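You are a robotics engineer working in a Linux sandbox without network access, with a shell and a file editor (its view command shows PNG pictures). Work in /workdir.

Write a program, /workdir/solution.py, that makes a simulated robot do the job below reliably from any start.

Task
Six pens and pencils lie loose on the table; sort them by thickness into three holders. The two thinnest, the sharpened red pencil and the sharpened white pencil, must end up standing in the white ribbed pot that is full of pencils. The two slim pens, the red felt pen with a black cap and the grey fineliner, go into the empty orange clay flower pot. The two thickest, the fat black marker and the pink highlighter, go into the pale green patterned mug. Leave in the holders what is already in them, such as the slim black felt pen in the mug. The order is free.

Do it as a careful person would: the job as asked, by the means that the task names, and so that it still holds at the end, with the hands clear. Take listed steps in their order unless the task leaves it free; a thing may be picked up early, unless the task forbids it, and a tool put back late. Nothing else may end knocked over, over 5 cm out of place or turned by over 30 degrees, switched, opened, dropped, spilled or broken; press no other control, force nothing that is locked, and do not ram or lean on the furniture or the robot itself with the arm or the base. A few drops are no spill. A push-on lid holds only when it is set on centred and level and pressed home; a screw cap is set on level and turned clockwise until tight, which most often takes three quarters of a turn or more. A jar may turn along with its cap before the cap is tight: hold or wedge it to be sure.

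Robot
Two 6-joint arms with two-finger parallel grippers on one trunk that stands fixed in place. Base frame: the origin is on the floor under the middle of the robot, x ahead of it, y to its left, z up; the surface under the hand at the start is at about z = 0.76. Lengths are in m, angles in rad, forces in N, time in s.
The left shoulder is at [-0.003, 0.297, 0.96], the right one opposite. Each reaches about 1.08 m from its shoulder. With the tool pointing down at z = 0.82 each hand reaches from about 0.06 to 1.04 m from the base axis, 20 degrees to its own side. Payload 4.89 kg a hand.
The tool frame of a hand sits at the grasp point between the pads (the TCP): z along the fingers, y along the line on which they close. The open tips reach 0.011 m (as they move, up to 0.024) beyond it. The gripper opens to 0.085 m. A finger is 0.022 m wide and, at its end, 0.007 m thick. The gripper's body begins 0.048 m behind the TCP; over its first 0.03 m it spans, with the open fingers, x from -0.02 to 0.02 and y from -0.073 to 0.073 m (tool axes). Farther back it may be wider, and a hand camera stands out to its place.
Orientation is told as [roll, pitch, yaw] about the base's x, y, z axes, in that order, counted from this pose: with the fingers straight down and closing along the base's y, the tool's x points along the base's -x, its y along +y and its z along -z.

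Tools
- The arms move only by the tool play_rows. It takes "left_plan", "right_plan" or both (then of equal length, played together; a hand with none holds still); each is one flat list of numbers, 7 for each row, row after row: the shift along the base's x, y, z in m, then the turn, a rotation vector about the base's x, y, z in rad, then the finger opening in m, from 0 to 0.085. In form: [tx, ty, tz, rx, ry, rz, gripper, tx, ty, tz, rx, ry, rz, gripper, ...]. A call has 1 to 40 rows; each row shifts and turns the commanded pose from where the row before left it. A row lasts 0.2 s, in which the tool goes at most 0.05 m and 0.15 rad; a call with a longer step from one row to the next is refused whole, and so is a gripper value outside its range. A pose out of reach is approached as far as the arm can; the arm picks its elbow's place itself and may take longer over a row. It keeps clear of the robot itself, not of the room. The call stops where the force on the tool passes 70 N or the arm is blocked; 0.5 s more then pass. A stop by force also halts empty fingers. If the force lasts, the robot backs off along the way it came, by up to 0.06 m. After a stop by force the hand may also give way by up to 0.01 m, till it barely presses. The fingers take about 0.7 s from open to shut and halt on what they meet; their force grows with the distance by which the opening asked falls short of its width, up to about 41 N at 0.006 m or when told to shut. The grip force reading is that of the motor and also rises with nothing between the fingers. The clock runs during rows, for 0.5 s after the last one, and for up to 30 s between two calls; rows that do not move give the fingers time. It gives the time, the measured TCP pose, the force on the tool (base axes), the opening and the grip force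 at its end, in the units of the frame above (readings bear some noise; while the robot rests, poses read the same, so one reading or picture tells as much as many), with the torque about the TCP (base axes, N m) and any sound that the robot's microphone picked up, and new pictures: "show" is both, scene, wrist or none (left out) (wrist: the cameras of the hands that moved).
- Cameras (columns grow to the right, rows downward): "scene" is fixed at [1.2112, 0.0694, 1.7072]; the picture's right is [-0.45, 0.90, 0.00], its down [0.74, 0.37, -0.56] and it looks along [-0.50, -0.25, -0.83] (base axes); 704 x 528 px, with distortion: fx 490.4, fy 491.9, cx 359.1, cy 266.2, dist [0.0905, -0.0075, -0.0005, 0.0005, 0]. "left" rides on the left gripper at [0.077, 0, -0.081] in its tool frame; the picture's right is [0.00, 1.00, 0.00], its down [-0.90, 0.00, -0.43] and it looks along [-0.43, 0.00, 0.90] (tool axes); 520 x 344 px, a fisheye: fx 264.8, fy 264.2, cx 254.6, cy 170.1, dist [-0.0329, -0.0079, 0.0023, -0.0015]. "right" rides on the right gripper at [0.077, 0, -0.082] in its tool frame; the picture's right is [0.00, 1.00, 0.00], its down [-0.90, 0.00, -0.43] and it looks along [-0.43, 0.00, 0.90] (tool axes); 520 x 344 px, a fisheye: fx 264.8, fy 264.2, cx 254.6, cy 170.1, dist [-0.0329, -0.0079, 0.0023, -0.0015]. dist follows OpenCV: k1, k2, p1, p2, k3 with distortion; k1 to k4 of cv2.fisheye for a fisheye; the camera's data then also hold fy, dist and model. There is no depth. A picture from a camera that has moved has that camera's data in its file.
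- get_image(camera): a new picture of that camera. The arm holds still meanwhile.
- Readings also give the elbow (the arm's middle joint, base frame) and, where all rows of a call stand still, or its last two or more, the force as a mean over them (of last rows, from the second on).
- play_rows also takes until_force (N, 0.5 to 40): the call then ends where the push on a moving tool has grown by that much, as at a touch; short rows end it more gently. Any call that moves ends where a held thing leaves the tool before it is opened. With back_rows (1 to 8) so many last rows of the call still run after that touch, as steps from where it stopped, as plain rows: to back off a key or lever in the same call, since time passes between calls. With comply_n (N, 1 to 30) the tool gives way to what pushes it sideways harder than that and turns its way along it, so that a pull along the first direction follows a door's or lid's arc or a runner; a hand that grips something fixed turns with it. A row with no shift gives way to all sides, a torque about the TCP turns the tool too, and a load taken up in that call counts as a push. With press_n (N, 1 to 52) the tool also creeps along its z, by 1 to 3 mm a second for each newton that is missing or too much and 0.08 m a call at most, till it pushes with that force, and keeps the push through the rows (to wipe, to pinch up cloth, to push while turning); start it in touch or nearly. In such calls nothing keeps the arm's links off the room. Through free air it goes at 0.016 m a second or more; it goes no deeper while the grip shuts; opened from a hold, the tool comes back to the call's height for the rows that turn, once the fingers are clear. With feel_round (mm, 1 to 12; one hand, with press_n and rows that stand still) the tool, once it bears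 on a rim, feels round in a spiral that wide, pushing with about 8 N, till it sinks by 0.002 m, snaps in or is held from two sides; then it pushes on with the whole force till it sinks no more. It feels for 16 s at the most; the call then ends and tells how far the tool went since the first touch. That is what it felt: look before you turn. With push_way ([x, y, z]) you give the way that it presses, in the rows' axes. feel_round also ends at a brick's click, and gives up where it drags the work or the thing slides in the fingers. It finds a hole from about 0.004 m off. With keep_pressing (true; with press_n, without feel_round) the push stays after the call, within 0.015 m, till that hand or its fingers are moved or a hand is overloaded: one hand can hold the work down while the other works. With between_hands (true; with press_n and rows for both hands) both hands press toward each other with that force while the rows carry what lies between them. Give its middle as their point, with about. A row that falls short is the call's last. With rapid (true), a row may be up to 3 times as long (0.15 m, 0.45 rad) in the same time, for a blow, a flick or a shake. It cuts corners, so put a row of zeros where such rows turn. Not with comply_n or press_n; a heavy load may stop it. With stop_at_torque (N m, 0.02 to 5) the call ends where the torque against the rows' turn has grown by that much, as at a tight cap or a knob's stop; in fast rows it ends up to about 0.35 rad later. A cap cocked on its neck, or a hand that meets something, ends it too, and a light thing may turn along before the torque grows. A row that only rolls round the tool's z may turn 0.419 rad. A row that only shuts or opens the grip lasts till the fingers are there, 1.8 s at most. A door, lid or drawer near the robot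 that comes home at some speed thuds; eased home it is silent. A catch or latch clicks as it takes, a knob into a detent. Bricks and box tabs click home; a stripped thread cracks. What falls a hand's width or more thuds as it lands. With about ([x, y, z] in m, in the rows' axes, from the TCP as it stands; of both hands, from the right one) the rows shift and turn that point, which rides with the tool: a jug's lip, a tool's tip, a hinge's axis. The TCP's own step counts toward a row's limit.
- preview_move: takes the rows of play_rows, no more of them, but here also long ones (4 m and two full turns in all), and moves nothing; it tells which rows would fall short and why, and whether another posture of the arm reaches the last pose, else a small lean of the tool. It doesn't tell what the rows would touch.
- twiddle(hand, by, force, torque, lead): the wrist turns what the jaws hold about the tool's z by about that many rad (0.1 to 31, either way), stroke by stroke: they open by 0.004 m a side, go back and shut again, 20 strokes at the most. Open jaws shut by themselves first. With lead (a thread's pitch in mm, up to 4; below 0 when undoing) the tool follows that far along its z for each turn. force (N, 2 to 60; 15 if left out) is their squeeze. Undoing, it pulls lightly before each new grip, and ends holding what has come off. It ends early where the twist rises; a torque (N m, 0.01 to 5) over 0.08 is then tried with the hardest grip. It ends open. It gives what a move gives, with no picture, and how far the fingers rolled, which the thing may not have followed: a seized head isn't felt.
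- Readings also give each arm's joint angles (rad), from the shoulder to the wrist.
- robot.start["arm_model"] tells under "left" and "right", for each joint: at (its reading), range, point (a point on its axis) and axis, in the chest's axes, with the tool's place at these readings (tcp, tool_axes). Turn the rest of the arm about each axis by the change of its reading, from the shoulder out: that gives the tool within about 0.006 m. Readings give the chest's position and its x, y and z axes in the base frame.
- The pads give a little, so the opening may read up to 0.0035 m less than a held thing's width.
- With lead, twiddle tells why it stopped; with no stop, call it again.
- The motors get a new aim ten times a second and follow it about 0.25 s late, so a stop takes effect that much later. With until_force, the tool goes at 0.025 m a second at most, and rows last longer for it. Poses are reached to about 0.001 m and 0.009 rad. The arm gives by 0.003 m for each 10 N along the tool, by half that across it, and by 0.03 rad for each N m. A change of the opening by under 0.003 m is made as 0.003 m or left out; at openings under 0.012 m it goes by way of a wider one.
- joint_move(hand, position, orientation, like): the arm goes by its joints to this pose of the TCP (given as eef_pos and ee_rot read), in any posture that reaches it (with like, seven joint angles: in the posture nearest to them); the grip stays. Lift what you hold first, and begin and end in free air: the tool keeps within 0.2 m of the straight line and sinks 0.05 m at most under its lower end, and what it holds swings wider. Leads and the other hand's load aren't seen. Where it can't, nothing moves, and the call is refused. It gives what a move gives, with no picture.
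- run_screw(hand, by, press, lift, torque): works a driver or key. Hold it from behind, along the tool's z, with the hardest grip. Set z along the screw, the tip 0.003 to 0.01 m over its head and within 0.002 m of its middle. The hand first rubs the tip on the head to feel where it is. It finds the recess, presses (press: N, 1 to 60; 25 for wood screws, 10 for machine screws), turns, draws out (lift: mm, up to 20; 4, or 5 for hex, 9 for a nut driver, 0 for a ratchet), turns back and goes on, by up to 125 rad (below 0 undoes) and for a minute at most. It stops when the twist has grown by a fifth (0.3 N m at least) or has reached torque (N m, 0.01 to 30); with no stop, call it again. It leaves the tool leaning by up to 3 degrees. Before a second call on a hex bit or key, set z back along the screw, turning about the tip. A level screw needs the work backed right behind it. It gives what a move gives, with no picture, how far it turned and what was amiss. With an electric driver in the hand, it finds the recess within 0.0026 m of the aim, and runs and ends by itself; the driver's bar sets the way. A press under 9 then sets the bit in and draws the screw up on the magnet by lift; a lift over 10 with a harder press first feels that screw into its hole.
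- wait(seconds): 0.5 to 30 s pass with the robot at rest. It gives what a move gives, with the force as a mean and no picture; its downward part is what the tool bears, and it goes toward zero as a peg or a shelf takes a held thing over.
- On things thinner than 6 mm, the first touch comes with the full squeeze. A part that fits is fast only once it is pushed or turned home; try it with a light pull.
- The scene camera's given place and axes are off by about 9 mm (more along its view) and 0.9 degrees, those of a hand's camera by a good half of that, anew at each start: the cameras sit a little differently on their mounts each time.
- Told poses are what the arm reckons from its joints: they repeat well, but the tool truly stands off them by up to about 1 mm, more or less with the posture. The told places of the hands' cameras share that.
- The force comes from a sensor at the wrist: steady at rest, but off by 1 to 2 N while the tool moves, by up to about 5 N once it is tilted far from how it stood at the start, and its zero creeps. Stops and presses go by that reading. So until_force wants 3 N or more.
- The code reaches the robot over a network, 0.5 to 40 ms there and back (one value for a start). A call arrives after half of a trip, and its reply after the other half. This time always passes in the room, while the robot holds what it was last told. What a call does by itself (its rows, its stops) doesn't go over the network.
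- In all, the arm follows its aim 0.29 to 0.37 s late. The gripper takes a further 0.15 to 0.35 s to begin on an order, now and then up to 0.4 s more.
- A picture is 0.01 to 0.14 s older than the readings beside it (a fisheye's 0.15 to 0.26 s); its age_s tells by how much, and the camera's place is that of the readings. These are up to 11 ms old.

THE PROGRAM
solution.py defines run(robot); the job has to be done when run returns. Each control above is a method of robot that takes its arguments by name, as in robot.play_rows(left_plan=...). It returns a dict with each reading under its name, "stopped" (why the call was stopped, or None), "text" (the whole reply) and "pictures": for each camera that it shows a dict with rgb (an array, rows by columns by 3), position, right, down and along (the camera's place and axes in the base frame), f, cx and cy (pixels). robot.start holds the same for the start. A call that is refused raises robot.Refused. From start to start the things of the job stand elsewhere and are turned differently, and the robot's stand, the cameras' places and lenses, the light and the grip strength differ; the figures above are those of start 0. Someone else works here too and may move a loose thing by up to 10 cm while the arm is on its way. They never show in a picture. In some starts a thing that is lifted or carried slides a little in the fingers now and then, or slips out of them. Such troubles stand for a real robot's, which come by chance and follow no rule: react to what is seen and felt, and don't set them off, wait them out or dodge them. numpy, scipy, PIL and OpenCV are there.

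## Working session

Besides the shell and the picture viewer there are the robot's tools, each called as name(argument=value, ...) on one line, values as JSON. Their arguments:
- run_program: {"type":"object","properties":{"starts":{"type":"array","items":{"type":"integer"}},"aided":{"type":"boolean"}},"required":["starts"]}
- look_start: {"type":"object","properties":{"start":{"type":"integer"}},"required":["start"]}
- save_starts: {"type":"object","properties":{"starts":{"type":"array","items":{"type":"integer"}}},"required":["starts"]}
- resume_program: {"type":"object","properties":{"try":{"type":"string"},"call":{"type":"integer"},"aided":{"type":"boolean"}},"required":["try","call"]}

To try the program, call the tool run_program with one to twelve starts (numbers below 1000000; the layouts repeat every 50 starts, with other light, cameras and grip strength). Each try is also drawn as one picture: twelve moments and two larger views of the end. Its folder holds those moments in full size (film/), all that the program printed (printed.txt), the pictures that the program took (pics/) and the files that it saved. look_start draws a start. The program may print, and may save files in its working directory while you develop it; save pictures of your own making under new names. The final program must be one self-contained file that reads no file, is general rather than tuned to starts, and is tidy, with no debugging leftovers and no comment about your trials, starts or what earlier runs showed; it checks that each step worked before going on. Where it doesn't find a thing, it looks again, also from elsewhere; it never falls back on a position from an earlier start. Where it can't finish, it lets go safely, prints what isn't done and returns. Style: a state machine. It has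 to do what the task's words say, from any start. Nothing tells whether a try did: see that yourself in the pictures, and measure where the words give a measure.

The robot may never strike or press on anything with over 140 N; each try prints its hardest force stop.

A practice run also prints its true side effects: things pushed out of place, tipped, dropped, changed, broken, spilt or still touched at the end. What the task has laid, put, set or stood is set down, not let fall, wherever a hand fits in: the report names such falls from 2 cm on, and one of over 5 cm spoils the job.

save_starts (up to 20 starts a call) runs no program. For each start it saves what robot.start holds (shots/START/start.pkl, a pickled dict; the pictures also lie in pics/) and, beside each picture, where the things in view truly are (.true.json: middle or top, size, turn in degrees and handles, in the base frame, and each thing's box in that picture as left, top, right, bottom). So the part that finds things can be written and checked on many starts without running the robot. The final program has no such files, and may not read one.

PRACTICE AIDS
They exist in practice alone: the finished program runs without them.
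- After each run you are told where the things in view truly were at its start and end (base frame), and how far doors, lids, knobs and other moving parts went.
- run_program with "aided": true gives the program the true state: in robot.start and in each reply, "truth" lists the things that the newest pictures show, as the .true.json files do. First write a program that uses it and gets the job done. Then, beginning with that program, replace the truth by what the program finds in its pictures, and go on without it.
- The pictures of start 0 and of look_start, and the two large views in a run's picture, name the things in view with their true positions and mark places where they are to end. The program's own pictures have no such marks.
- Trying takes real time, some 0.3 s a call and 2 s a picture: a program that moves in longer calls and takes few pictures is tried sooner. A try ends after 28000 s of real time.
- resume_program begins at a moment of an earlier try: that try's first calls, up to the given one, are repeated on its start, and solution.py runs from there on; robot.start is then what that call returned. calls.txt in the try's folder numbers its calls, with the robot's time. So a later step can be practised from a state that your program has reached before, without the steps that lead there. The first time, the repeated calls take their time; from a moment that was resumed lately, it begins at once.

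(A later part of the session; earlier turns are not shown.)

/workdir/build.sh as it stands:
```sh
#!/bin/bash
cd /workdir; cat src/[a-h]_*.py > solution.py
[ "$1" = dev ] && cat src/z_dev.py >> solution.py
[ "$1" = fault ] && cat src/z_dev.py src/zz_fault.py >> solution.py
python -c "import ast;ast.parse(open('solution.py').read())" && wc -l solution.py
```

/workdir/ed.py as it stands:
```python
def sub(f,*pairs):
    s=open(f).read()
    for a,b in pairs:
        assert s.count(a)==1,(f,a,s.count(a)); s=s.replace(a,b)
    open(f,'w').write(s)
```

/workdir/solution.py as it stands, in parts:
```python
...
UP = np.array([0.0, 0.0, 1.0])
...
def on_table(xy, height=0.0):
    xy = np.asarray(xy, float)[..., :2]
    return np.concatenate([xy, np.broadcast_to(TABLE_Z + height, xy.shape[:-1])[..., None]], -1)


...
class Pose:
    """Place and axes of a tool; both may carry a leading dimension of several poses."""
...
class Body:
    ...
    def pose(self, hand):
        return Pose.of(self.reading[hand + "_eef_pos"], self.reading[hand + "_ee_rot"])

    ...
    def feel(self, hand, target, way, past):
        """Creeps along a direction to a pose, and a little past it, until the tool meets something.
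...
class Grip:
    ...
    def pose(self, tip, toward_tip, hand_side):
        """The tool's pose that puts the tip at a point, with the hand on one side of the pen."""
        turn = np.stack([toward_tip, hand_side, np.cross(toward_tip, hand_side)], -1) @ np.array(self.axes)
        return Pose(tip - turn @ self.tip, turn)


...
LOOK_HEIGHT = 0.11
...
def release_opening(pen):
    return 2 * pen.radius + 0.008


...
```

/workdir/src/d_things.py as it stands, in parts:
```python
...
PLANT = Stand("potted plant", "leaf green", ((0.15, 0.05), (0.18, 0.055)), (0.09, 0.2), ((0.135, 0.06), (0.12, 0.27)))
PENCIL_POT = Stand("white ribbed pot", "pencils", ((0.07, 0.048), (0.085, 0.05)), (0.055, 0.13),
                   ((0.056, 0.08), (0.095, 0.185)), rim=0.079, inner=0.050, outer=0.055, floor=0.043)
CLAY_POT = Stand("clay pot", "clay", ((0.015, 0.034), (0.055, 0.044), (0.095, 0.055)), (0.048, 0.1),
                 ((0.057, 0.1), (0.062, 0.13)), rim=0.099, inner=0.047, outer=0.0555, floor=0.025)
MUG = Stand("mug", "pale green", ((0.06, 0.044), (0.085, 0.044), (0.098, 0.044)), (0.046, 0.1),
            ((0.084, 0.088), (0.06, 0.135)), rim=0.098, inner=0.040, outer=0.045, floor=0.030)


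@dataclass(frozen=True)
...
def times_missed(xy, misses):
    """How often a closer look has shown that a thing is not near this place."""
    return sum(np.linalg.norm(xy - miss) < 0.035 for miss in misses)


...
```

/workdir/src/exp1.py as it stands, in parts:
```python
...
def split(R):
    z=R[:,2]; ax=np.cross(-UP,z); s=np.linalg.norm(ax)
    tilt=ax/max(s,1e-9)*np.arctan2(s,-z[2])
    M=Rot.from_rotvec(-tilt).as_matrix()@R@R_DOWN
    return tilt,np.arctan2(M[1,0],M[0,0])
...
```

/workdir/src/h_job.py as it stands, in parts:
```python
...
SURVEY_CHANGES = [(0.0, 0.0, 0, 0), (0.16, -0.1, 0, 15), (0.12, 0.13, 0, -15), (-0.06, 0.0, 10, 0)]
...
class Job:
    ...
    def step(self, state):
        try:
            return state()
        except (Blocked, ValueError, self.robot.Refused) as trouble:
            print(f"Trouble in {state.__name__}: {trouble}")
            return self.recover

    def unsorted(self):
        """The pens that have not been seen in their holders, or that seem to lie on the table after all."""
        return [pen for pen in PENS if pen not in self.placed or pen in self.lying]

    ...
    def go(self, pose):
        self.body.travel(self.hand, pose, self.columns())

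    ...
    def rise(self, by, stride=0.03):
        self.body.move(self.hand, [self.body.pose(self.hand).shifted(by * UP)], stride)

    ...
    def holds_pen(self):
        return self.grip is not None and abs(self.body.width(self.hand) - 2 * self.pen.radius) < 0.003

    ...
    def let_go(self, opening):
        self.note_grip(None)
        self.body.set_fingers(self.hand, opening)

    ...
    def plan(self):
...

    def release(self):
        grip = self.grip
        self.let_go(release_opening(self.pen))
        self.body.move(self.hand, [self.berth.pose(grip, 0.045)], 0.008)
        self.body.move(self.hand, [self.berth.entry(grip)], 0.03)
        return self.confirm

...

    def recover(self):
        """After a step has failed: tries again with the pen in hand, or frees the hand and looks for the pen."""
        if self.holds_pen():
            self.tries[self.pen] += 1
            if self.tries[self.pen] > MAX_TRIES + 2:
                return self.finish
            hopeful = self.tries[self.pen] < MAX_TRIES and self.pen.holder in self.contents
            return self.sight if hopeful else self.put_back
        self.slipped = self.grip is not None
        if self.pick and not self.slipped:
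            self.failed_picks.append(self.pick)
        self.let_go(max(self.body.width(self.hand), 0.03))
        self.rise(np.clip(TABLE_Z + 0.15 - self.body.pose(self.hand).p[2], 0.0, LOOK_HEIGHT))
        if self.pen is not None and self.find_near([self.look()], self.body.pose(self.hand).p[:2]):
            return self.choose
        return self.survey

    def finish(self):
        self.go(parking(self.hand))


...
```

```bash
cd /workdir; ./build.sh; python3 - <<'E'
import ast,re,collections
src=open('solution.py').read(); t=ast.parse(src)
words=collections.Counter(re.findall(r'[A-Za-z_]\w*',src))
defs=set()
for n in ast.walk(t):
    if isinstance(n,(ast.FunctionDef,ast.ClassDef)): defs.add(n.name)
    if isinstance(n,ast.Name) and isinstance(n.ctx,ast.Store): defs.add(n.id)
    if isinstance(n,ast.Attribute) and isinstance(n.ctx,ast.Store): defs.add(n.attr)
    if isinstance(n,ast.alias): defs.add(n.asname or n.name)
print('single use:',[d for d in defs if words[d]==1])
for f in ast.walk(t):
    if isinstance(f,ast.FunctionDef):
        st={n.id for n in ast.walk(f) if isinstance(n,ast.Name) and isinstance(n.ctx,ast.Store)}|{a.arg for a in f.args.args}
        ld={n.id for n in ast.walk(f) if isinstance(n,ast.Name) and isinstance(n.ctx,ast.Load)}
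        if st-ld-{'_','self'}: print(f.name,st-ld)
L=src.split('\n')
print('long',[(i+1,len(l)) for i,l in enumerate(L) if len(l)>120])
for i,l in enumerate(L):
    if l.startswith('# ----') and (L[i-1] or L[i-2] or not L[i-3]): print('spacing',i+1)
    if re.match(r'(def|class|@)',l) and not L[i-1].startswith('@') and not L[i-2].startswith('# ---') and (L[i-1] or L[i-2] or not L[i-3]): print('spacing def',i+1,l)
print([l for l in L if re.search(r'open\(|pickle|truth|print\(',l)])
E
sed -n '/^class Job/,/def columns/p;/def survey/,/def plan(/p' solution.py
```

```text
1571 solution.py
single use: ['__getitem__']
long []
spacing 509
spacing 919
['    def footprint(self, points):', '        sharp = view.sees(points) & (view.footprint(points) < 2.2 * cell)', '        share = view.sees(inside).all(0) * np.minimum(1.0, (0.002 / view.footprint(inside[0])) ** 2)', '        step = max(0.002, 1.5 * view.footprint(middle[0, 0]))', '    blur = view.footprint(middles.reshape(-1, 3)[0])', '            share = visible * view.footprint(points) ** -4 * 1e-12', '    views = sorted((v for v in views if v.sees(ends, blinds).any()), key=lambda v: v.footprint(place))[:3]', '                              / view.footprint(coarse) for view in views])', '            print(f"Not done: the {pen.name} was not seen standing in the {pen.holder.name}.")', '            print(f"Trouble in {state.__name__}: {trouble}")']
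class Job:
    """The state machine: each state is a method that does one step, checks it and returns the next.

    survey -> choose -> plan -> approach -> pinch -> sight -> carry -> aim -> lower -> release -> confirm -> choose
    A step that fails leads to recover. When no pen is left to try, a last survey leads to finish.
    """

    def __init__(self, robot):
        self.robot, self.body = robot, Body(robot)
        self.cameras = {}
        self.stands, self.contents, self.misses = {}, {}, defaultdict(list)
        self.lying, self.maps = {}, {}
        self.placed, self.sighted_twice, self.failed_picks = set(), set(), []
        self.tries, self.failed_surveys = Counter(), 0
        self.table_checked = self.slipped = False
        self.hand = self.pen = self.pick = self.grasp = self.grip = self.likeness = self.berth = None

    def run(self):
        state = self.survey
        for _ in range(MAX_STEPS):
            if state == self.finish:
                break
            state = self.step(state)
        if self.holds_pen():
            self.step(self.put_back)
        self.step(self.finish)
        for pen in self.unsorted():
            print(f"Not done: the {pen.name} was not seen standing in the {pen.holder.name}.")

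    def step(self, state):
        try:
            return state()
        except (Blocked, ValueError, self.robot.Refused) as trouble:
            print(f"Trouble in {state.__name__}: {trouble}")
            return self.recover

    def unsorted(self):
        """The pens that have not been seen in their holders, or that seem to lie on the table after all."""
        return [pen for pen in PENS if pen not in self.placed or pen in self.lying]

    # ------------------------------------------------------------------------------ moving and holding

    def columns(self, but=None):
    def survey(self):
        """Finds the stands and the loose pens in views of the whole table."""
        views = []
        for hand in sorted(SIDE, key=lambda name: name != (self.hand or "left")):
            self.use(hand)
            views += self.views_of_table()
        found = {holder: self.stands[holder] for holder in self.contents}
        for stand in (PLANT, CLAY_POT, PENCIL_POT, MUG):
            if stand not in found:
                xy = find_stand(stand, views, found, misses=self.misses[stand])
                found.update({} if xy is None else {stand: xy})
        self.stands.update(found)
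        table = TableMap(views, self.blinds())
        sought = {pen: table.find(pen, CERTAIN if pen in self.placed else pen.likely, misses=self.misses[pen])
                  for pen in PENS}
        self.lying = {pen: lying for pen, lying in sought.items() if lying}
        self.maps = dict.fromkeys(self.lying, table)
        complete = all(pen.holder in found and pen in self.lying
                       and not times_missed(self.lying[pen].xy, self.misses[pen]) for pen in self.unsorted())
        self.failed_surveys = 0 if complete else self.failed_surveys + 1
        self.table_checked = True
        if self.slipped and self.pen not in self.lying:
            self.use_nearer_hand()
            return self.confirm
        return self.choose

    def choose(self):
        """Takes on the next pen, and makes sure that its holder has been looked into."""
        self.slipped = False
        left = [pen for pen in self.unsorted() if self.tries[pen] < MAX_TRIES]
        known = [pen for pen in left if pen in self.lying and pen.holder in self.stands]
        if not left:
            return self.finish if self.table_checked else self.survey
        if not known:
            self.tries.update(left)
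            return self.survey
        self.pen = known[0]
        self.tries[self.pen] += 1
        self.use_nearer_hand()
        if self.pen.holder not in self.contents and self.examine(self.pen.holder) is None:
            return self.survey
        return self.plan

    def plan(self):
```

```bash
cd /workdir; python3 - <<'E'
from ed import sub
import glob
sub('src/h_job.py',
('''    A step that fails leads to recover. When no pen is left to try, a last survey leads to finish.
''','''    A step that fails leads to recover or put_back, and from there to a new try. When no pen is left
    to try, a last survey leads to finish.
'''),
('''        self.cameras = {}
        self.stands, self.contents, self.misses = {}, {}, defaultdict(list)
        self.lying, self.maps = {}, {}
        self.placed, self.sighted_twice, self.failed_picks = set(), set(), []
        self.tries, self.failed_surveys = Counter(), 0
        self.table_checked = self.slipped = False
        self.hand = self.pen''','''        self.cameras = {}
        self.stands, self.contents = {}, {}         # where each stands, and what is in it
        self.lying, self.maps = {}, {}              # where each loose pen lies, and the table round it
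        self.misses = defaultdict(list)             # places where a thing was not found on a closer look
        self.placed, self.sighted_twice, self.failed_picks = set(), set(), []
        self.tries, self.failed_surveys = Counter(), 0
        self.table_checked = self.slipped = False
        self.hand = self.pen'''),
('''        if self.holds_pen():
            self.step(self.put_back)
        self.step(self.finish)
''','''        for state in (self.put_back, self.set_down):
            if self.holds_pen():
                self.step(state)
        self.step(self.finish)
'''),
('''        complete = all(pen.holder in found and pen in self.lying
                       and not times_missed(self.lying[pen].xy, self.misses[pen]) for pen in self.unsorted())
        self.failed_surveys = 0 if complete else self.failed_surveys + 1
        self.table_checked = True
''','''        complete = len(found) == len(STANDS) and all(
            pen in self.lying and not times_missed(self.lying[pen].xy, self.misses[pen]) for pen in self.unsorted())
        self.failed_surveys = 0 if complete else self.failed_surveys + 1
        self.table_checked = True
        if len(self.stands) < len(STANDS) and self.failed_surveys < len(SURVEY_CHANGES):
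            return self.survey
'''),
('for stand in (PLANT, CLAY_POT, PENCIL_POT, MUG):','for stand in STANDS:'),
('''                found.update({} if xy is None else {stand: xy})
''','''                if xy is not None:
                    found[stand] = xy
'''),
('''    def recover(self):''','''    def set_down(self):
        """The last resort: lowers the pen on the spot until something bears it, and lets go."""
        here = self.body.pose(self.hand)
        self.body.feel(self.hand, Pose(on_table(here.p), here.R), -UP, 0.004)
        self.let_go(release_opening(self.pen))
        self.rise(LOOK_HEIGHT)
        return self.finish

    def recover(self):'''),
('''    def finish(self):
''','''    def finish(self):
        """Takes the working hand clear; the other one already is."""
'''),
('''    def plan(self):
''','''    def plan(self):
        """Picks a hand, a grip and a berth that go together."""
'''),
('''    def release(self):
''','''    def release(self):
        """Opens the fingers a little and draws them off along the pen."""
'''))
sub('src/d_things.py',('''rim=0.098, inner=0.040, outer=0.045, floor=0.030)
''','''rim=0.098, inner=0.040, outer=0.045, floor=0.030)
STANDS = (PLANT, CLAY_POT, PENCIL_POT, MUG)
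'''))
F=sorted(glob.glob('src/[a-h]_*.py'))
for f in F:
    s=open(f).read().strip('\n'); open(f,'w').write(s+('\n' if f==F[-1] else '\n\n\n'))
E
./build.sh; awk 'length>120' solution.py; grep -n -B3 "^# -----" solution.py | grep -v "^--" | awk -F'[-:]' '{print}' | cut -c1-60 | head -50 | tr '\n' '|' | cut -c1-1500; ./build.sh dev
```

```text
1591 solution.py
22-WIDE_OPEN = 0.085|23-|24-|25:# -------------------------------------------------------|94-        return tilt, np.arctan2(level[1, 0], level[0, 0])|95-|96-|97:# -------------------------------------------------------|322-        self.play(hand, np.zeros((1, 6)))|323-|324-|325:# ------------------------------------------------------|507-    return Camera(scaled * spread, np.median(table[:, ::|508-|509-|510:# ------------------------------------------------------|631-    return sum(np.linalg.norm(xy - miss) < 0.035 for mis|632-|633-|634:# ------------------------------------------------------|704-    return np.array(max(found)[1:]) if found else None|705-|706-|707:# ------------------------------------------------------|851-        return np.minimum(cv2.distanceTransform(1 - thin|852-|853-|854:# ------------------------------------------------------|919-        return sum(self.at(self.added, feet + height * u|920-|921-|922:# ------------------------------------------------------|1095-    return Pose(target + outward * distances[:, None] -|1096-|1097-|1098:# -----------------------------------------------------|1175-        return Grip(grip.pen, grip.angle + np.minimum(b|1176-|1177-|1178:# -----------------------------------------------------|
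1660 solution.py
```

run_program(starts=[39000,40002,41018,42024,43027])

```text
start 39000: the program ran to its end; ended at 398 s after 222 calls; force stops 0; side effects: none; picture: runs/022_start39000/film.png
truly, at the start (base frame, m): pencil with a red lead middle [0.452, 0.099, 0.764], turned 125.0 degrees; pencil pot top [0.899, 0.238, 0.767], turned -90.0 degrees; round wooden stand middle [0.935, -0.003, 0.787], turned -90.0 degrees; pencil with a white lead middle [0.71, 0.109, 0.763], turned -172.0 degrees; marker middle [0.464, -0.25, 0.767], turned -90.0 degrees; mug with a seedling pattern middle [0.821, -0.221, 0.809], turned -20.0 degrees; highlighter middle [0.444, -0.38, 0.768], turned -90.0 degrees; felt pen middle [0.455, 0.0, 0.765], turned -90.0 degrees; new clay pot middle [0.83, -0.497, 0.81], turned -55.0 degrees; fineliner middle [0.385, -0.12, 0.764], turned -90.0 degrees; mount board card middle [0.565, -0.36, 0.761], turned -87.0 degrees; highlighter cap middle [0.409, -0.38, 0.768], turned -90.0 degrees; ink pad lid middle [0.555, -0.483, 0.762], turned to 180.0 degrees (shut 0.0, open 180.0); marker cap middle [0.413, -0.25, 0.768], turned -90.0 degrees; felt pen cap middle [0.777, -0.192, 0.861], turned -145.0 degrees; ink pad middle [0.555, -0.557, 0.766], turned 0.0 degrees
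truly, at the end (base frame, m): pencil with a red lead middle [0.907, 0.286, 0.848], turned 84.0 degrees; pencil pot top [0.899, 0.238, 0.767], turned -90.0 degrees; round wooden stand middle [0.935, -0.003, 0.787], turned -90.0 degrees; pencil with a white lead middle [0.92, 0.276, 0.831], turned 65.0 degrees; marker middle [0.833, -0.217, 0.843], turned -73.0 degrees; mug with a seedling pattern middle [0.821, -0.221, 0.809], turned -21.0 degrees; highlighter middle [0.825, -0.23, 0.827], turned -116.0 degrees; felt pen middle [0.837, -0.528, 0.831], turned -167.0 degrees; new clay pot middle [0.83, -0.497, 0.81], turned -55.0 degrees; fineliner middle [0.803, -0.48, 0.83], turned 44.0 degrees; rubber mallet middle [0.37, -0.591, 0.779], turned -90.0 degrees; claw hammer middle [0.401, 0.725, 0.773], turned -90.0 degrees; rubber stamp middle [0.55, -0.65, 0.799], turned -90.0 degrees; ink pad middle [0.555, -0.557, 0.766], turned 0.0 degrees; ink pad lid middle [0.555, -0.483, 0.762], turned to 180.0 degrees (shut 0.0, open 180.0)
truly, parts that move: ink pad lid turns from 0 (shut) to 180 (open) degrees: 180 at the start, 180 to 180 on the way, 180 at the end; front left nail slides from 0 (shut) to 20 (open) mm: 0 at the start, 0 to 0 on the way, 0 at the end; front right nail slides from 0 (shut) to 20 (open) mm: 0 at the start, 0 to 0 on the way, 0 at the end
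states 65 tries [1, 1, 1, 1, 1, 1]

start 40002: the program ran to its end; ended at 397 s after 220 calls; force stops 0; side effects: none; picture: runs/022_start40002/film.png
truly, at the start (base frame, m): pencil with a red lead middle [0.654, 0.365, 0.764], turned 75.0 degrees; pencil pot top [0.849, 0.288, 0.767], turned -90.0 degrees; round wooden stand middle [0.885, 0.047, 0.787], turned -90.0 degrees; pencil with a white lead middle [0.418, 0.296, 0.763], turned 83.0 degrees; marker middle [0.414, -0.2, 0.767], turned -90.0 degrees; mug with a seedling pattern middle [0.94, -0.188, 0.809], turned -150.0 degrees; highlighter middle [0.394, -0.33, 0.768], turned -90.0 degrees; felt pen middle [0.405, 0.05, 0.765], turned -90.0 degrees; new clay pot middle [0.674, -0.349, 0.81], turned -81.0 degrees; fineliner middle [0.335, -0.07, 0.764], turned -90.0 degrees; mount board card middle [0.515, -0.31, 0.761], turned -87.0 degrees; marker cap middle [0.363, -0.2, 0.768], turned -90.0 degrees; highlighter cap middle [0.359, -0.33, 0.768], turned -90.0 degrees; ink pad lid middle [0.505, -0.433, 0.762], turned to 180.0 degrees (shut 0.0, open 180.0); front left viola flower middle [0.829, 0.051, 0.978], turned -90.0 degrees; lowest front viola flower middle [0.818, 0.031, 0.958], turned -90.0 degrees
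truly, at the end (base frame, m): pencil with a red lead middle [0.851, 0.332, 0.851], turned 82.0 degrees; pencil pot top [0.849, 0.288, 0.767], turned -90.0 degrees; round wooden stand middle [0.885, 0.047, 0.787], turned -90.0 degrees; pencil with a white lead middle [0.858, 0.329, 0.83], turned 95.0 degrees; marker middle [0.938, -0.204, 0.844], turned -31.0 degrees; mug with a seedling pattern middle [0.94, -0.188, 0.809], turned -150.0 degrees; highlighter middle [0.963, -0.189, 0.808], turned -116.0 degrees; felt pen middle [0.655, -0.324, 0.831], turned 29.0 degrees; new clay pot middle [0.674, -0.349, 0.81], turned -81.0 degrees; fineliner middle [0.662, -0.378, 0.83], turned 164.0 degrees; rubber mallet middle [0.32, -0.541, 0.779], turned -90.0 degrees; claw hammer middle [0.351, 0.775, 0.773], turned -90.0 degrees; rubber stamp middle [0.5, -0.6, 0.799], turned -90.0 degrees; ink pad middle [0.505, -0.507, 0.766], turned 0.0 degrees; ink pad lid middle [0.505, -0.433, 0.762], turned to 180.0 degrees (shut 0.0, open 180.0); twig plant label middle [0.613, 0.597, 0.766], turned -158.0 degrees
truly, parts that move: ink pad lid turns from 0 (shut) to 180 (open) degrees: 180 at the start, 180 to 180 on the way, 180 at the end; front left nail slides from 0 (shut) to 20 (open) mm: 0 at the start, 0 to 0 on the way, 0 at the end; back left nail slides from 0 (shut) to 20 (open) mm: 0 at the start, 0 to 0 on the way, 0 at the end
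states 65 tries [1, 1, 1, 1, 1, 1]

start 41018: the program ran to its end; ended at 398 s after 221 calls; force stops 0; side effects: none; picture: runs/022_start41018/film.png
truly, at the start (base frame, m): pencil with a red lead middle [0.537, 0.292, 0.764], turned 129.0 degrees; pencil pot top [0.849, 0.288, 0.767], turned -90.0 degrees; round wooden stand middle [0.885, 0.047, 0.787], turned -90.0 degrees; pencil with a white lead middle [0.61, 0.126, 0.763], turned 6.0 degrees; marker middle [0.414, -0.2, 0.767], turned -90.0 degrees; mug with a seedling pattern middle [0.947, -0.197, 0.809], turned -90.0 degrees; highlighter middle [0.394, -0.33, 0.768], turned -90.0 degrees; felt pen middle [0.405, 0.05, 0.765], turned -90.0 degrees; new clay pot middle [0.757, -0.465, 0.81], turned -4.0 degrees; fineliner middle [0.335, -0.07, 0.764], turned -90.0 degrees; front left viola flower middle [0.829, 0.052, 0.978], turned -90.0 degrees; lowest front viola flower middle [0.818, 0.031, 0.958], turned -90.0 degrees; high middle viola flower middle [0.862, 0.03, 1.011], turned -90.0 degrees; right-hand viola flower middle [0.849, -0.008, 0.99], turned -90.0 degrees; pencil with a black lead middle [0.812, 0.268, 0.834], turned 9.0 degrees; low left viola flower middle [0.903, 0.115, 0.951], turned -90.0 degrees
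truly, at the end (base frame, m): pencil with a red lead middle [0.851, 0.331, 0.853], turned 88.0 degrees; pencil pot top [0.849, 0.288, 0.767], turned -90.0 degrees; round wooden stand middle [0.885, 0.047, 0.787], turned -90.0 degrees; pencil with a white lead middle [0.861, 0.327, 0.828], turned -94.0 degrees; marker middle [0.973, -0.195, 0.844], turned -105.0 degrees; mug with a seedling pattern middle [0.947, -0.197, 0.809], turned -90.0 degrees; highlighter middle [0.945, -0.185, 0.828], turned -15.0 degrees; felt pen middle [0.748, -0.435, 0.831], turned 14.0 degrees; new clay pot middle [0.757, -0.465, 0.81], turned -4.0 degrees; fineliner middle [0.731, -0.481, 0.83], turned 121.0 degrees; rubber mallet middle [0.32, -0.541, 0.779], turned -90.0 degrees; claw hammer middle [0.351, 0.775, 0.773], turned -90.0 degrees; rubber stamp middle [0.5, -0.6, 0.799], turned -90.0 degrees; ink pad middle [0.505, -0.507, 0.766], turned 0.0 degrees; ink pad lid middle [0.505, -0.433, 0.762], turned to 180.0 degrees (shut 0.0, open 180.0); twig plant label middle [0.612, 0.598, 0.766], turned -158.0 degrees
truly, parts that move: ink pad lid turns from 0 (shut) to 180 (open) degrees: 180 at the start, 180 to 180 on the way, 180 at the end; front left nail slides from 0 (shut) to 20 (open) mm: 0 at the start, 0 to 0 on the way, 0 at the end; back left nail slides from 0 (shut) to 20 (open) mm: 0 at the start, 0 to 0 on the way, 0 at the end
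states 65 tries [1, 1, 1, 1, 1, 1]

start 42024: the program ran to its end; ended at 416 s after 223 calls; force stops 0; side effects: none; picture: runs/022_start42024/film.png
truly, at the start (base frame, m): pencil with a red lead middle [0.709, 0.136, 0.764], turned -100.0 degrees; pencil pot top [0.849, 0.338, 0.767], turned -90.0 degrees; round wooden stand middle [0.885, 0.097, 0.787], turned -90.0 degrees; pencil with a white lead middle [0.448, 0.237, 0.763], turned -31.0 degrees; marker middle [0.414, -0.15, 0.767], turned -90.0 degrees; mug with a seedling pattern middle [0.885, -0.113, 0.809], turned -33.0 degrees; highlighter middle [0.394, -0.28, 0.768], turned -90.0 degrees; felt pen middle [0.405, 0.1, 0.765], turned -90.0 degrees; new clay pot middle [0.722, -0.283, 0.81], turned -19.0 degrees; fineliner middle [0.335, -0.02, 0.764], turned -90.0 degrees; front left viola flower middle [0.829, 0.101, 0.978], turned -90.0 degrees; lowest front viola flower middle [0.818, 0.081, 0.958], turned -90.0 degrees; mount board card middle [0.515, -0.26, 0.761], turned -87.0 degrees; high middle viola flower middle [0.862, 0.08, 1.011], turned -90.0 degrees; right-hand viola flower middle [0.849, 0.042, 0.99], turned -90.0 degrees; highlighter cap middle [0.359, -0.28, 0.768], turned -90.0 degrees
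truly, at the end (base frame, m): pencil with a red lead middle [0.85, 0.387, 0.853], turned 83.0 degrees; pencil pot top [0.849, 0.338, 0.767], turned -90.0 degrees; round wooden stand middle [0.885, 0.097, 0.787], turned -90.0 degrees; pencil with a white lead middle [0.859, 0.378, 0.829], turned 96.0 degrees; marker middle [0.883, -0.114, 0.844], turned 0.0 degrees; mug with a seedling pattern middle [0.885, -0.113, 0.809], turned -33.0 degrees; highlighter middle [0.888, -0.086, 0.827], turned -45.0 degrees; felt pen middle [0.734, -0.308, 0.829], turned -150.0 degrees; new clay pot middle [0.722, -0.283, 0.81], turned -19.0 degrees; fineliner middle [0.696, -0.266, 0.83], turned 58.0 degrees; rubber mallet middle [0.32, -0.491, 0.779], turned -90.0 degrees; rubber stamp middle [0.5, -0.55, 0.799], turned -90.0 degrees; claw hammer middle [0.351, 0.825, 0.773], turned -90.0 degrees; ink pad middle [0.505, -0.457, 0.766], turned 0.0 degrees; ink pad lid middle [0.505, -0.383, 0.762], turned to 180.0 degrees (shut 0.0, open 180.0); twig plant label middle [0.613, 0.647, 0.766], turned -158.0 degrees
truly, parts that move: ink pad lid turns from 0 (shut) to 180 (open) degrees: 180 at the start, 180 to 180 on the way, 180 at the end
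states 65 tries [1, 1, 1, 1, 1, 1]

start 43027: the program ran to its end; ended at 397 s after 221 calls; force stops 0; side effects: none; picture: runs/022_start43027/film.png
truly, at the start (base frame, m): pencil with a red lead middle [0.61, 0.323, 0.764], turned -83.0 degrees; pencil pot top [0.899, 0.338, 0.767], turned -90.0 degrees; round wooden stand middle [0.935, 0.097, 0.787], turned -90.0 degrees; pencil with a white lead middle [0.376, 0.243, 0.763], turned -152.0 degrees; marker middle [0.464, -0.15, 0.767], turned -90.0 degrees; mug with a seedling pattern middle [0.791, -0.122, 0.809], turned 168.0 degrees; highlighter middle [0.444, -0.28, 0.768], turned -90.0 degrees; felt pen middle [0.455, 0.1, 0.765], turned -90.0 degrees; new clay pot middle [0.747, -0.364, 0.81], turned 13.0 degrees; fineliner middle [0.385, -0.02, 0.764], turned -90.0 degrees; felt pen cap middle [0.839, -0.145, 0.861], turned 43.0 degrees; mount board card middle [0.565, -0.26, 0.761], turned -87.0 degrees; ink pad lid middle [0.555, -0.383, 0.762], turned to 180.0 degrees (shut 0.0, open 180.0); ink pad middle [0.555, -0.457, 0.766], turned 0.0 degrees; felt pen middle [0.832, -0.13, 0.817], turned 43.0 degrees; rubber stamp middle [0.55, -0.55, 0.799], turned -90.0 degrees
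truly, at the end (base frame, m): pencil with a red lead middle [0.905, 0.386, 0.847], turned 82.0 degrees; pencil pot top [0.899, 0.338, 0.767], turned -90.0 degrees; round wooden stand middle [0.935, 0.097, 0.787], turned -90.0 degrees; pencil with a white lead middle [0.913, 0.379, 0.831], turned 73.0 degrees; marker middle [0.809, -0.145, 0.844], turned 179.0 degrees; mug with a seedling pattern middle [0.791, -0.122, 0.809], turned 168.0 degrees; highlighter middle [0.787, -0.118, 0.826], turned 75.0 degrees; felt pen middle [0.728, -0.338, 0.831], turned 29.0 degrees; new clay pot middle [0.747, -0.364, 0.81], turned 13.0 degrees; fineliner middle [0.72, -0.381, 0.83], turned 120.0 degrees; rubber mallet middle [0.37, -0.491, 0.779], turned -90.0 degrees; claw hammer middle [0.401, 0.825, 0.773], turned -90.0 degrees; rubber stamp middle [0.55, -0.55, 0.799], turned -90.0 degrees; ink pad middle [0.555, -0.457, 0.766], turned 0.0 degrees
truly, parts that move: ink pad lid turns from 0 (shut) to 180 (open) degrees: 180 at the start, 180 to 180 on the way, 180 at the end; front left nail slides from 0 (shut) to 20 (open) mm: 0 at the start, 0 to 0 on the way, 0 at the end
states 65 tries [1, 1, 1, 1, 1, 1]
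```

run_program(starts=[544025,645029,746030,847032,948033])

```text
start 544025: the program ran to its end; ended at 408 s after 221 calls; force stops 0; side effects: none; picture: runs/023_start544025/film.png
truly, at the start (base frame, m): pencil with a red lead middle [0.443, 0.463, 0.764], turned -126.0 degrees; pencil pot top [0.849, 0.288, 0.767], turned -90.0 degrees; round wooden stand middle [0.885, 0.047, 0.787], turned -90.0 degrees; pencil with a white lead middle [0.688, 0.125, 0.763], turned 116.0 degrees; marker middle [0.414, -0.2, 0.767], turned -90.0 degrees; mug with a seedling pattern middle [0.965, -0.212, 0.809], turned -85.0 degrees; highlighter middle [0.394, -0.33, 0.768], turned -90.0 degrees; felt pen middle [0.405, 0.05, 0.765], turned -90.0 degrees; new clay pot middle [0.653, -0.523, 0.81], turned 130.0 degrees; fineliner middle [0.335, -0.07, 0.764], turned -90.0 degrees; front left viola flower middle [0.829, 0.051, 0.978], turned -90.0 degrees; lowest front viola flower middle [0.818, 0.031, 0.958], turned -90.0 degrees; mount board card middle [0.515, -0.31, 0.761], turned -87.0 degrees; high middle viola flower middle [0.862, 0.03, 1.011], turned -90.0 degrees; ink pad lid middle [0.505, -0.433, 0.762], turned to 180.0 degrees (shut 0.0, open 180.0); scribbled paper sheet middle [0.569, -0.034, 0.76], its own corners [[0.489, 0.066, 0.76], [0.501, -0.143, 0.76], [0.649, -0.135, 0.76], [0.637, 0.075, 0.76]], 100% lying open
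truly, at the end (base frame, m): pencil with a red lead middle [0.853, 0.33, 0.853], turned 67.0 degrees; pencil pot top [0.849, 0.288, 0.767], turned -90.0 degrees; round wooden stand middle [0.885, 0.047, 0.787], turned -90.0 degrees; pencil with a white lead middle [0.858, 0.33, 0.831], turned 100.0 degrees; marker middle [0.979, -0.206, 0.844], turned -135.0 degrees; mug with a seedling pattern middle [0.965, -0.212, 0.809], turned -85.0 degrees; highlighter middle [0.977, -0.176, 0.826], turned -15.0 degrees; felt pen middle [0.643, -0.493, 0.831], turned 16.0 degrees; new clay pot middle [0.653, -0.523, 0.81], turned 130.0 degrees; fineliner middle [0.631, -0.546, 0.83], turned 134.0 degrees; rubber mallet middle [0.32, -0.541, 0.779], turned -90.0 degrees; claw hammer middle [0.351, 0.775, 0.773], turned -90.0 degrees; rubber stamp middle [0.5, -0.6, 0.799], turned -90.0 degrees; ink pad middle [0.505, -0.507, 0.766], turned 0.0 degrees; ink pad lid middle [0.505, -0.433, 0.762], turned to 180.0 degrees (shut 0.0, open 180.0); twig plant label middle [0.613, 0.597, 0.766], turned -158.0 degrees
truly, parts that move: ink pad lid turns from 0 (shut) to 180 (open) degrees: 180 at the start, 180 to 180 on the way, 180 at the end; front left nail slides from 0 (shut) to 20 (open) mm: 0 at the start, 0 to 0 on the way, 0 at the end; back left nail slides from 0 (shut) to 20 (open) mm: 0 at the start, 0 to 0 on the way, 0 at the end; kitchen scale tare button slides from 0 (shut) to 2 (open) mm: -0 at the start, -0 to -0 on the way, -0 at the end
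states 65 tries [1, 1, 1, 1, 1, 1]

start 645029: the program ran to its end; ended at 419 s after 224 calls; force stops 0; side effects: none; picture: runs/023_start645029/film.png
truly, at the start (base frame, m): pencil with a red lead middle [0.769, 0.458, 0.764], turned -129.0 degrees; pencil pot top [0.899, 0.288, 0.767], turned -90.0 degrees; round wooden stand middle [0.935, 0.047, 0.787], turned -90.0 degrees; pencil with a white lead middle [0.427, 0.435, 0.763], turned 97.0 degrees; marker middle [0.464, -0.2, 0.767], turned -90.0 degrees; mug with a seedling pattern middle [0.967, -0.154, 0.809], turned 153.0 degrees; highlighter middle [0.444, -0.33, 0.768], turned -90.0 degrees; felt pen middle [0.455, 0.05, 0.765], turned -90.0 degrees; new clay pot middle [0.802, -0.18, 0.81], turned 19.0 degrees; fineliner middle [0.385, -0.07, 0.764], turned -90.0 degrees; pencil with a black lead middle [0.862, 0.268, 0.834], turned 9.0 degrees; pencil with a sky blue lead middle [0.87, 0.324, 0.843], turned 131.0 degrees; pencil with a dark grey lead middle [0.864, 0.277, 0.825], turned 13.0 degrees; pencil with a violet lead middle [0.877, 0.328, 0.842], turned 112.0 degrees; hb graphite pencil middle [0.875, 0.25, 0.839], turned -130.0 degrees; nine-b graphite pencil middle [0.867, 0.287, 0.825], turned -166.0 degrees
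truly, at the end (base frame, m): pencil with a red lead middle [0.906, 0.336, 0.846], turned 79.0 degrees; pencil pot top [0.899, 0.288, 0.767], turned -90.0 degrees; round wooden stand middle [0.935, 0.047, 0.787], turned -90.0 degrees; pencil with a white lead middle [0.915, 0.328, 0.831], turned 71.0 degrees; marker middle [0.97, -0.188, 0.843], turned -29.0 degrees; mug with a seedling pattern middle [0.967, -0.154, 0.809], turned 153.0 degrees; highlighter middle [0.977, -0.142, 0.824], turned 4.0 degrees; felt pen middle [0.782, -0.193, 0.827], turned 119.0 degrees; new clay pot middle [0.802, -0.18, 0.81], turned 19.0 degrees; fineliner middle [0.787, -0.152, 0.83], turned 29.0 degrees; rubber mallet middle [0.37, -0.541, 0.779], turned -90.0 degrees; claw hammer middle [0.401, 0.775, 0.773], turned -90.0 degrees; rubber stamp middle [0.55, -0.6, 0.799], turned -90.0 degrees; ink pad middle [0.555, -0.507, 0.766], turned 0.0 degrees; ink pad lid middle [0.555, -0.433, 0.762], turned to 180.0 degrees (shut 0.0, open 180.0)
truly, parts that move: ink pad lid turns from 0 (shut) to 180 (open) degrees: 180 at the start, 180 to 180 on the way, 180 at the end; front left nail slides from 0 (shut) to 20 (open) mm: 0 at the start, 0 to 0 on the way, 0 at the end
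states 65 tries [1, 1, 1, 1, 1, 1]

start 746030: the program ran to its end; ended at 403 s after 221 calls; force stops 0; side effects: none; picture: runs/023_start746030/film.png
truly, at the start (base frame, m): pencil with a red lead middle [0.664, 0.256, 0.764], turned 56.0 degrees; pencil pot top [0.899, 0.288, 0.767], turned -90.0 degrees; round wooden stand middle [0.935, 0.047, 0.787], turned -90.0 degrees; pencil with a white lead middle [0.4, 0.106, 0.763], turned 15.0 degrees; marker middle [0.464, -0.2, 0.767], turned -90.0 degrees; mug with a seedling pattern middle [0.97, -0.153, 0.809], turned -43.0 degrees; highlighter middle [0.444, -0.33, 0.768], turned -90.0 degrees; felt pen middle [0.455, 0.05, 0.765], turned -90.0 degrees; new clay pot middle [0.734, -0.546, 0.81], turned 48.0 degrees; fineliner middle [0.385, -0.07, 0.764], turned -90.0 degrees; front left viola flower middle [0.879, 0.052, 0.978], turned -90.0 degrees; ink pad lid middle [0.555, -0.433, 0.762], turned to 180.0 degrees (shut 0.0, open 180.0); lowest front viola flower middle [0.868, 0.031, 0.958], turned -90.0 degrees; ink pad middle [0.555, -0.507, 0.766], turned 0.0 degrees; rubber stamp middle [0.55, -0.6, 0.799], turned -90.0 degrees; felt pen cap middle [0.407, 0.05, 0.765], turned -90.0 degrees
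truly, at the end (base frame, m): pencil with a red lead middle [0.904, 0.332, 0.853], turned 84.0 degrees; pencil pot top [0.899, 0.288, 0.767], turned -90.0 degrees; round wooden stand middle [0.935, 0.047, 0.787], turned -90.0 degrees; pencil with a white lead middle [0.914, 0.329, 0.831], turned 75.0 degrees; marker middle [0.97, -0.129, 0.844], turned -29.0 degrees; mug with a seedling pattern middle [0.97, -0.153, 0.809], turned -43.0 degrees; highlighter middle [0.955, -0.16, 0.822], turned -111.0 degrees; felt pen middle [0.747, -0.573, 0.83], turned -150.0 degrees; new clay pot middle [0.734, -0.546, 0.81], turned 49.0 degrees; fineliner middle [0.705, -0.56, 0.83], turned 117.0 degrees; rubber mallet middle [0.37, -0.541, 0.779], turned -90.0 degrees; claw hammer middle [0.401, 0.775, 0.773], turned -90.0 degrees; rubber stamp middle [0.55, -0.6, 0.799], turned -90.0 degrees; ink pad middle [0.555, -0.507, 0.766], turned 0.0 degrees; ink pad lid middle [0.555, -0.433, 0.762], turned to 180.0 degrees (shut 0.0, open 180.0)
truly, parts that move: ink pad lid turns from 0 (shut) to 180 (open) degrees: 180 at the start, 180 to 180 on the way, 180 at the end; kitchen scale tare button slides from 0 (shut) to 2 (open) mm: -0 at the start, -0 to -0 on the way, -0 at the end
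states 65 tries [1, 1, 1, 1, 1, 1]

start 847032: the program ran to its end; ended at 409 s after 222 calls; force stops 0; side effects: none; picture: runs/023_start847032/film.png
truly, at the start (base frame, m): pencil with a red lead middle [0.775, 0.479, 0.764], turned 120.0 degrees; pencil pot top [0.899, 0.338, 0.767], turned -90.0 degrees; round wooden stand middle [0.935, 0.097, 0.787], turned -90.0 degrees; pencil with a white lead middle [0.694, 0.45, 0.763], turned 93.0 degrees; marker middle [0.464, -0.15, 0.767], turned -90.0 degrees; mug with a seedling pattern middle [0.881, -0.115, 0.809], turned 136.0 degrees; highlighter middle [0.444, -0.28, 0.768], turned -90.0 degrees; felt pen middle [0.455, 0.1, 0.765], turned -90.0 degrees; new clay pot middle [0.701, -0.45, 0.81], turned -132.0 degrees; fineliner middle [0.385, -0.02, 0.764], turned -90.0 degrees; mount board card middle [0.565, -0.26, 0.761], turned -87.0 degrees; marker cap middle [0.413, -0.15, 0.768], turned -90.0 degrees; highlighter cap middle [0.409, -0.28, 0.768], turned -90.0 degrees; scribbled paper sheet middle [0.619, 0.016, 0.76], its own corners [[0.539, 0.116, 0.76], [0.551, -0.093, 0.76], [0.699, -0.085, 0.76], [0.687, 0.125, 0.76]], 100% lying open; ink pad lid middle [0.555, -0.383, 0.762], turned to 180.0 degrees (shut 0.0, open 180.0); fineliner cap middle [0.337, -0.02, 0.764], turned -90.0 degrees
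truly, at the end (base frame, m): pencil with a red lead middle [0.904, 0.386, 0.847], turned 84.0 degrees; pencil pot top [0.899, 0.338, 0.767], turned -90.0 degrees; round wooden stand middle [0.935, 0.097, 0.787], turned -90.0 degrees; pencil with a white lead middle [0.913, 0.38, 0.832], turned -101.0 degrees; marker middle [0.885, -0.142, 0.844], turned -60.0 degrees; mug with a seedling pattern middle [0.881, -0.115, 0.809], turned 136.0 degrees; highlighter middle [0.874, -0.115, 0.826], turned 80.0 degrees; felt pen middle [0.704, -0.471, 0.826], turned -165.0 degrees; new clay pot middle [0.701, -0.45, 0.81], turned -132.0 degrees; fineliner middle [0.668, -0.458, 0.831], turned 105.0 degrees; rubber mallet middle [0.37, -0.491, 0.779], turned -90.0 degrees; claw hammer middle [0.401, 0.825, 0.773], turned -90.0 degrees; rubber stamp middle [0.55, -0.55, 0.799], turned -90.0 degrees; ink pad middle [0.555, -0.457, 0.766], turned 0.0 degrees
truly, parts that move: ink pad lid turns from 0 (shut) to 180 (open) degrees: 180 at the start, 180 to 180 on the way, 180 at the end
states 65 tries [1, 1, 1, 1, 1, 1]

start 948033: the program ran to its end; ended at 400 s after 223 calls; force stops 0; side effects: none; picture: runs/023_start948033/film.png
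truly, at the start (base frame, m): pencil with a red lead middle [0.572, 0.339, 0.764], turned -148.0 degrees; pencil pot top [0.849, 0.288, 0.767], turned -90.0 degrees; round wooden stand middle [0.885, 0.047, 0.787], turned -90.0 degrees; pencil with a white lead middle [0.449, 0.147, 0.763], turned -28.0 degrees; marker middle [0.414, -0.2, 0.767], turned -90.0 degrees; mug with a seedling pattern middle [0.764, -0.144, 0.809], turned 4.0 degrees; highlighter middle [0.394, -0.33, 0.768], turned -90.0 degrees; felt pen middle [0.405, 0.05, 0.765], turned -90.0 degrees; new clay pot middle [0.674, -0.386, 0.81], turned 71.0 degrees; fineliner middle [0.335, -0.07, 0.764], turned -90.0 degrees; felt pen cap middle [0.712, -0.136, 0.861], turned -121.0 degrees; mount board card middle [0.515, -0.31, 0.761], turned -87.0 degrees; front left viola flower middle [0.829, 0.051, 0.978], turned -90.0 degrees; marker cap middle [0.363, -0.2, 0.768], turned -90.0 degrees; lowest front viola flower middle [0.818, 0.031, 0.958], turned -90.0 degrees; highlighter cap middle [0.359, -0.33, 0.768], turned -90.0 degrees
truly, at the end (base frame, m): pencil with a red lead middle [0.854, 0.336, 0.847], turned 85.0 degrees; pencil pot top [0.849, 0.288, 0.767], turned -90.0 degrees; round wooden stand middle [0.885, 0.047, 0.787], turned -90.0 degrees; pencil with a white lead middle [0.863, 0.329, 0.831], turned 71.0 degrees; marker middle [0.757, -0.137, 0.833], turned 113.0 degrees; mug with a seedling pattern middle [0.764, -0.144, 0.809], turned 4.0 degrees; felt pen middle [0.651, -0.372, 0.829], turned 59.0 degrees; new clay pot middle [0.674, -0.386, 0.81], turned 71.0 degrees; fineliner middle [0.641, -0.391, 0.831], turned 122.0 degrees; rubber mallet middle [0.32, -0.541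, 0.779], turned -90.0 degrees; claw hammer middle [0.351, 0.775, 0.773], turned -90.0 degrees; rubber stamp middle [0.5, -0.6, 0.799], turned -90.0 degrees; ink pad middle [0.505, -0.507, 0.766], turned 0.0 degrees; ink pad lid middle [0.505, -0.433, 0.762], turned to 180.0 degrees (shut 0.0, open 180.0); twig plant label middle [0.613, 0.597, 0.766], turned -158.0 degrees; twig plant label middle [0.626, 0.673, 0.765], turned 169.0 degrees
truly, parts that move: ink pad lid turns from 0 (shut) to 180 (open) degrees: 180 at the start, 180 to 180 on the way, 180 at the end
states 65 tries [1, 1, 1, 1, 1, 1]
```

```bash
cd /workdir; ./build.sh; wc -l solution.py; python3 -c "import ast;ast.parse(open('solution.py').read());print('ok')"; grep -n "open(\|import " solution.py; head -60 solution.py
```

```text
1591 solution.py
1591 solution.py
ok
7:from collections import Counter, defaultdict
8:from dataclasses import dataclass, field, replace
9:from itertools import product
11:import cv2
12:import numpy as np
13:from scipy import ndimage
14:from scipy.optimize import least_squares
15:from scipy.spatial.transform import Rotation
"""Sort six loose pens and pencils into three holders.

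Each pen is pinched near one end with the hand leaning along it, so that a quarter turn of the
wrist stands it upright. It is then lowered along a free line in its holder until it touches the
floor, and let go. Everything is found in the pictures; run() steps through the states of Job.
"""
from collections import Counter, defaultdict
from dataclasses import dataclass, field, replace
from itertools import product

import cv2
import numpy as np
from scipy import ndimage
from scipy.optimize import least_squares
from scipy.spatial.transform import Rotation

TABLE_Z = 0.76
UP = np.array([0.0, 0.0, 1.0])
FINGERS_DOWN = np.diag([-1.0, 1.0, -1.0])
SIDE = {"left": 1.0, "right": -1.0}
OTHER = {"left": "right", "right": "left"}
WIDE_OPEN = 0.085


# ---------------------------------------------------------------------------------- geometry

def unit(v):
    v = np.asarray(v, float)
    return v / np.maximum(np.linalg.norm(v, axis=-1, keepdims=True), 1e-12)


def dot(a, b):
    return np.sum(a * b, axis=-1)


def wrap(angle):
    return (angle + np.pi) % (2 * np.pi) - np.pi


def ramp(value, low, high):
    """0 at low, 1 at high, linear in between; low may lie above high."""
    return np.clip((value - low) / (high - low), 0.0, 1.0)


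def heading(angle):
    angle = np.asarray(angle, float)
    return np.stack([np.cos(angle), np.sin(angle), np.zeros_like(angle)], -1)


def leaning(azimuth, tilt):
    """Unit vector that is tilted from straight up toward an azimuth."""
    tilt = np.asarray(tilt, float)[..., None]
    return heading(azimuth) * np.sin(tilt) + UP * np.cos(tilt)


def on_table(xy, height=0.0):
    xy = np.asarray(xy, float)[..., :2]
    return np.concatenate([xy, np.broadcast_to(TABLE_Z + height, xy.shape[:-1])[..., None]], -1)
```

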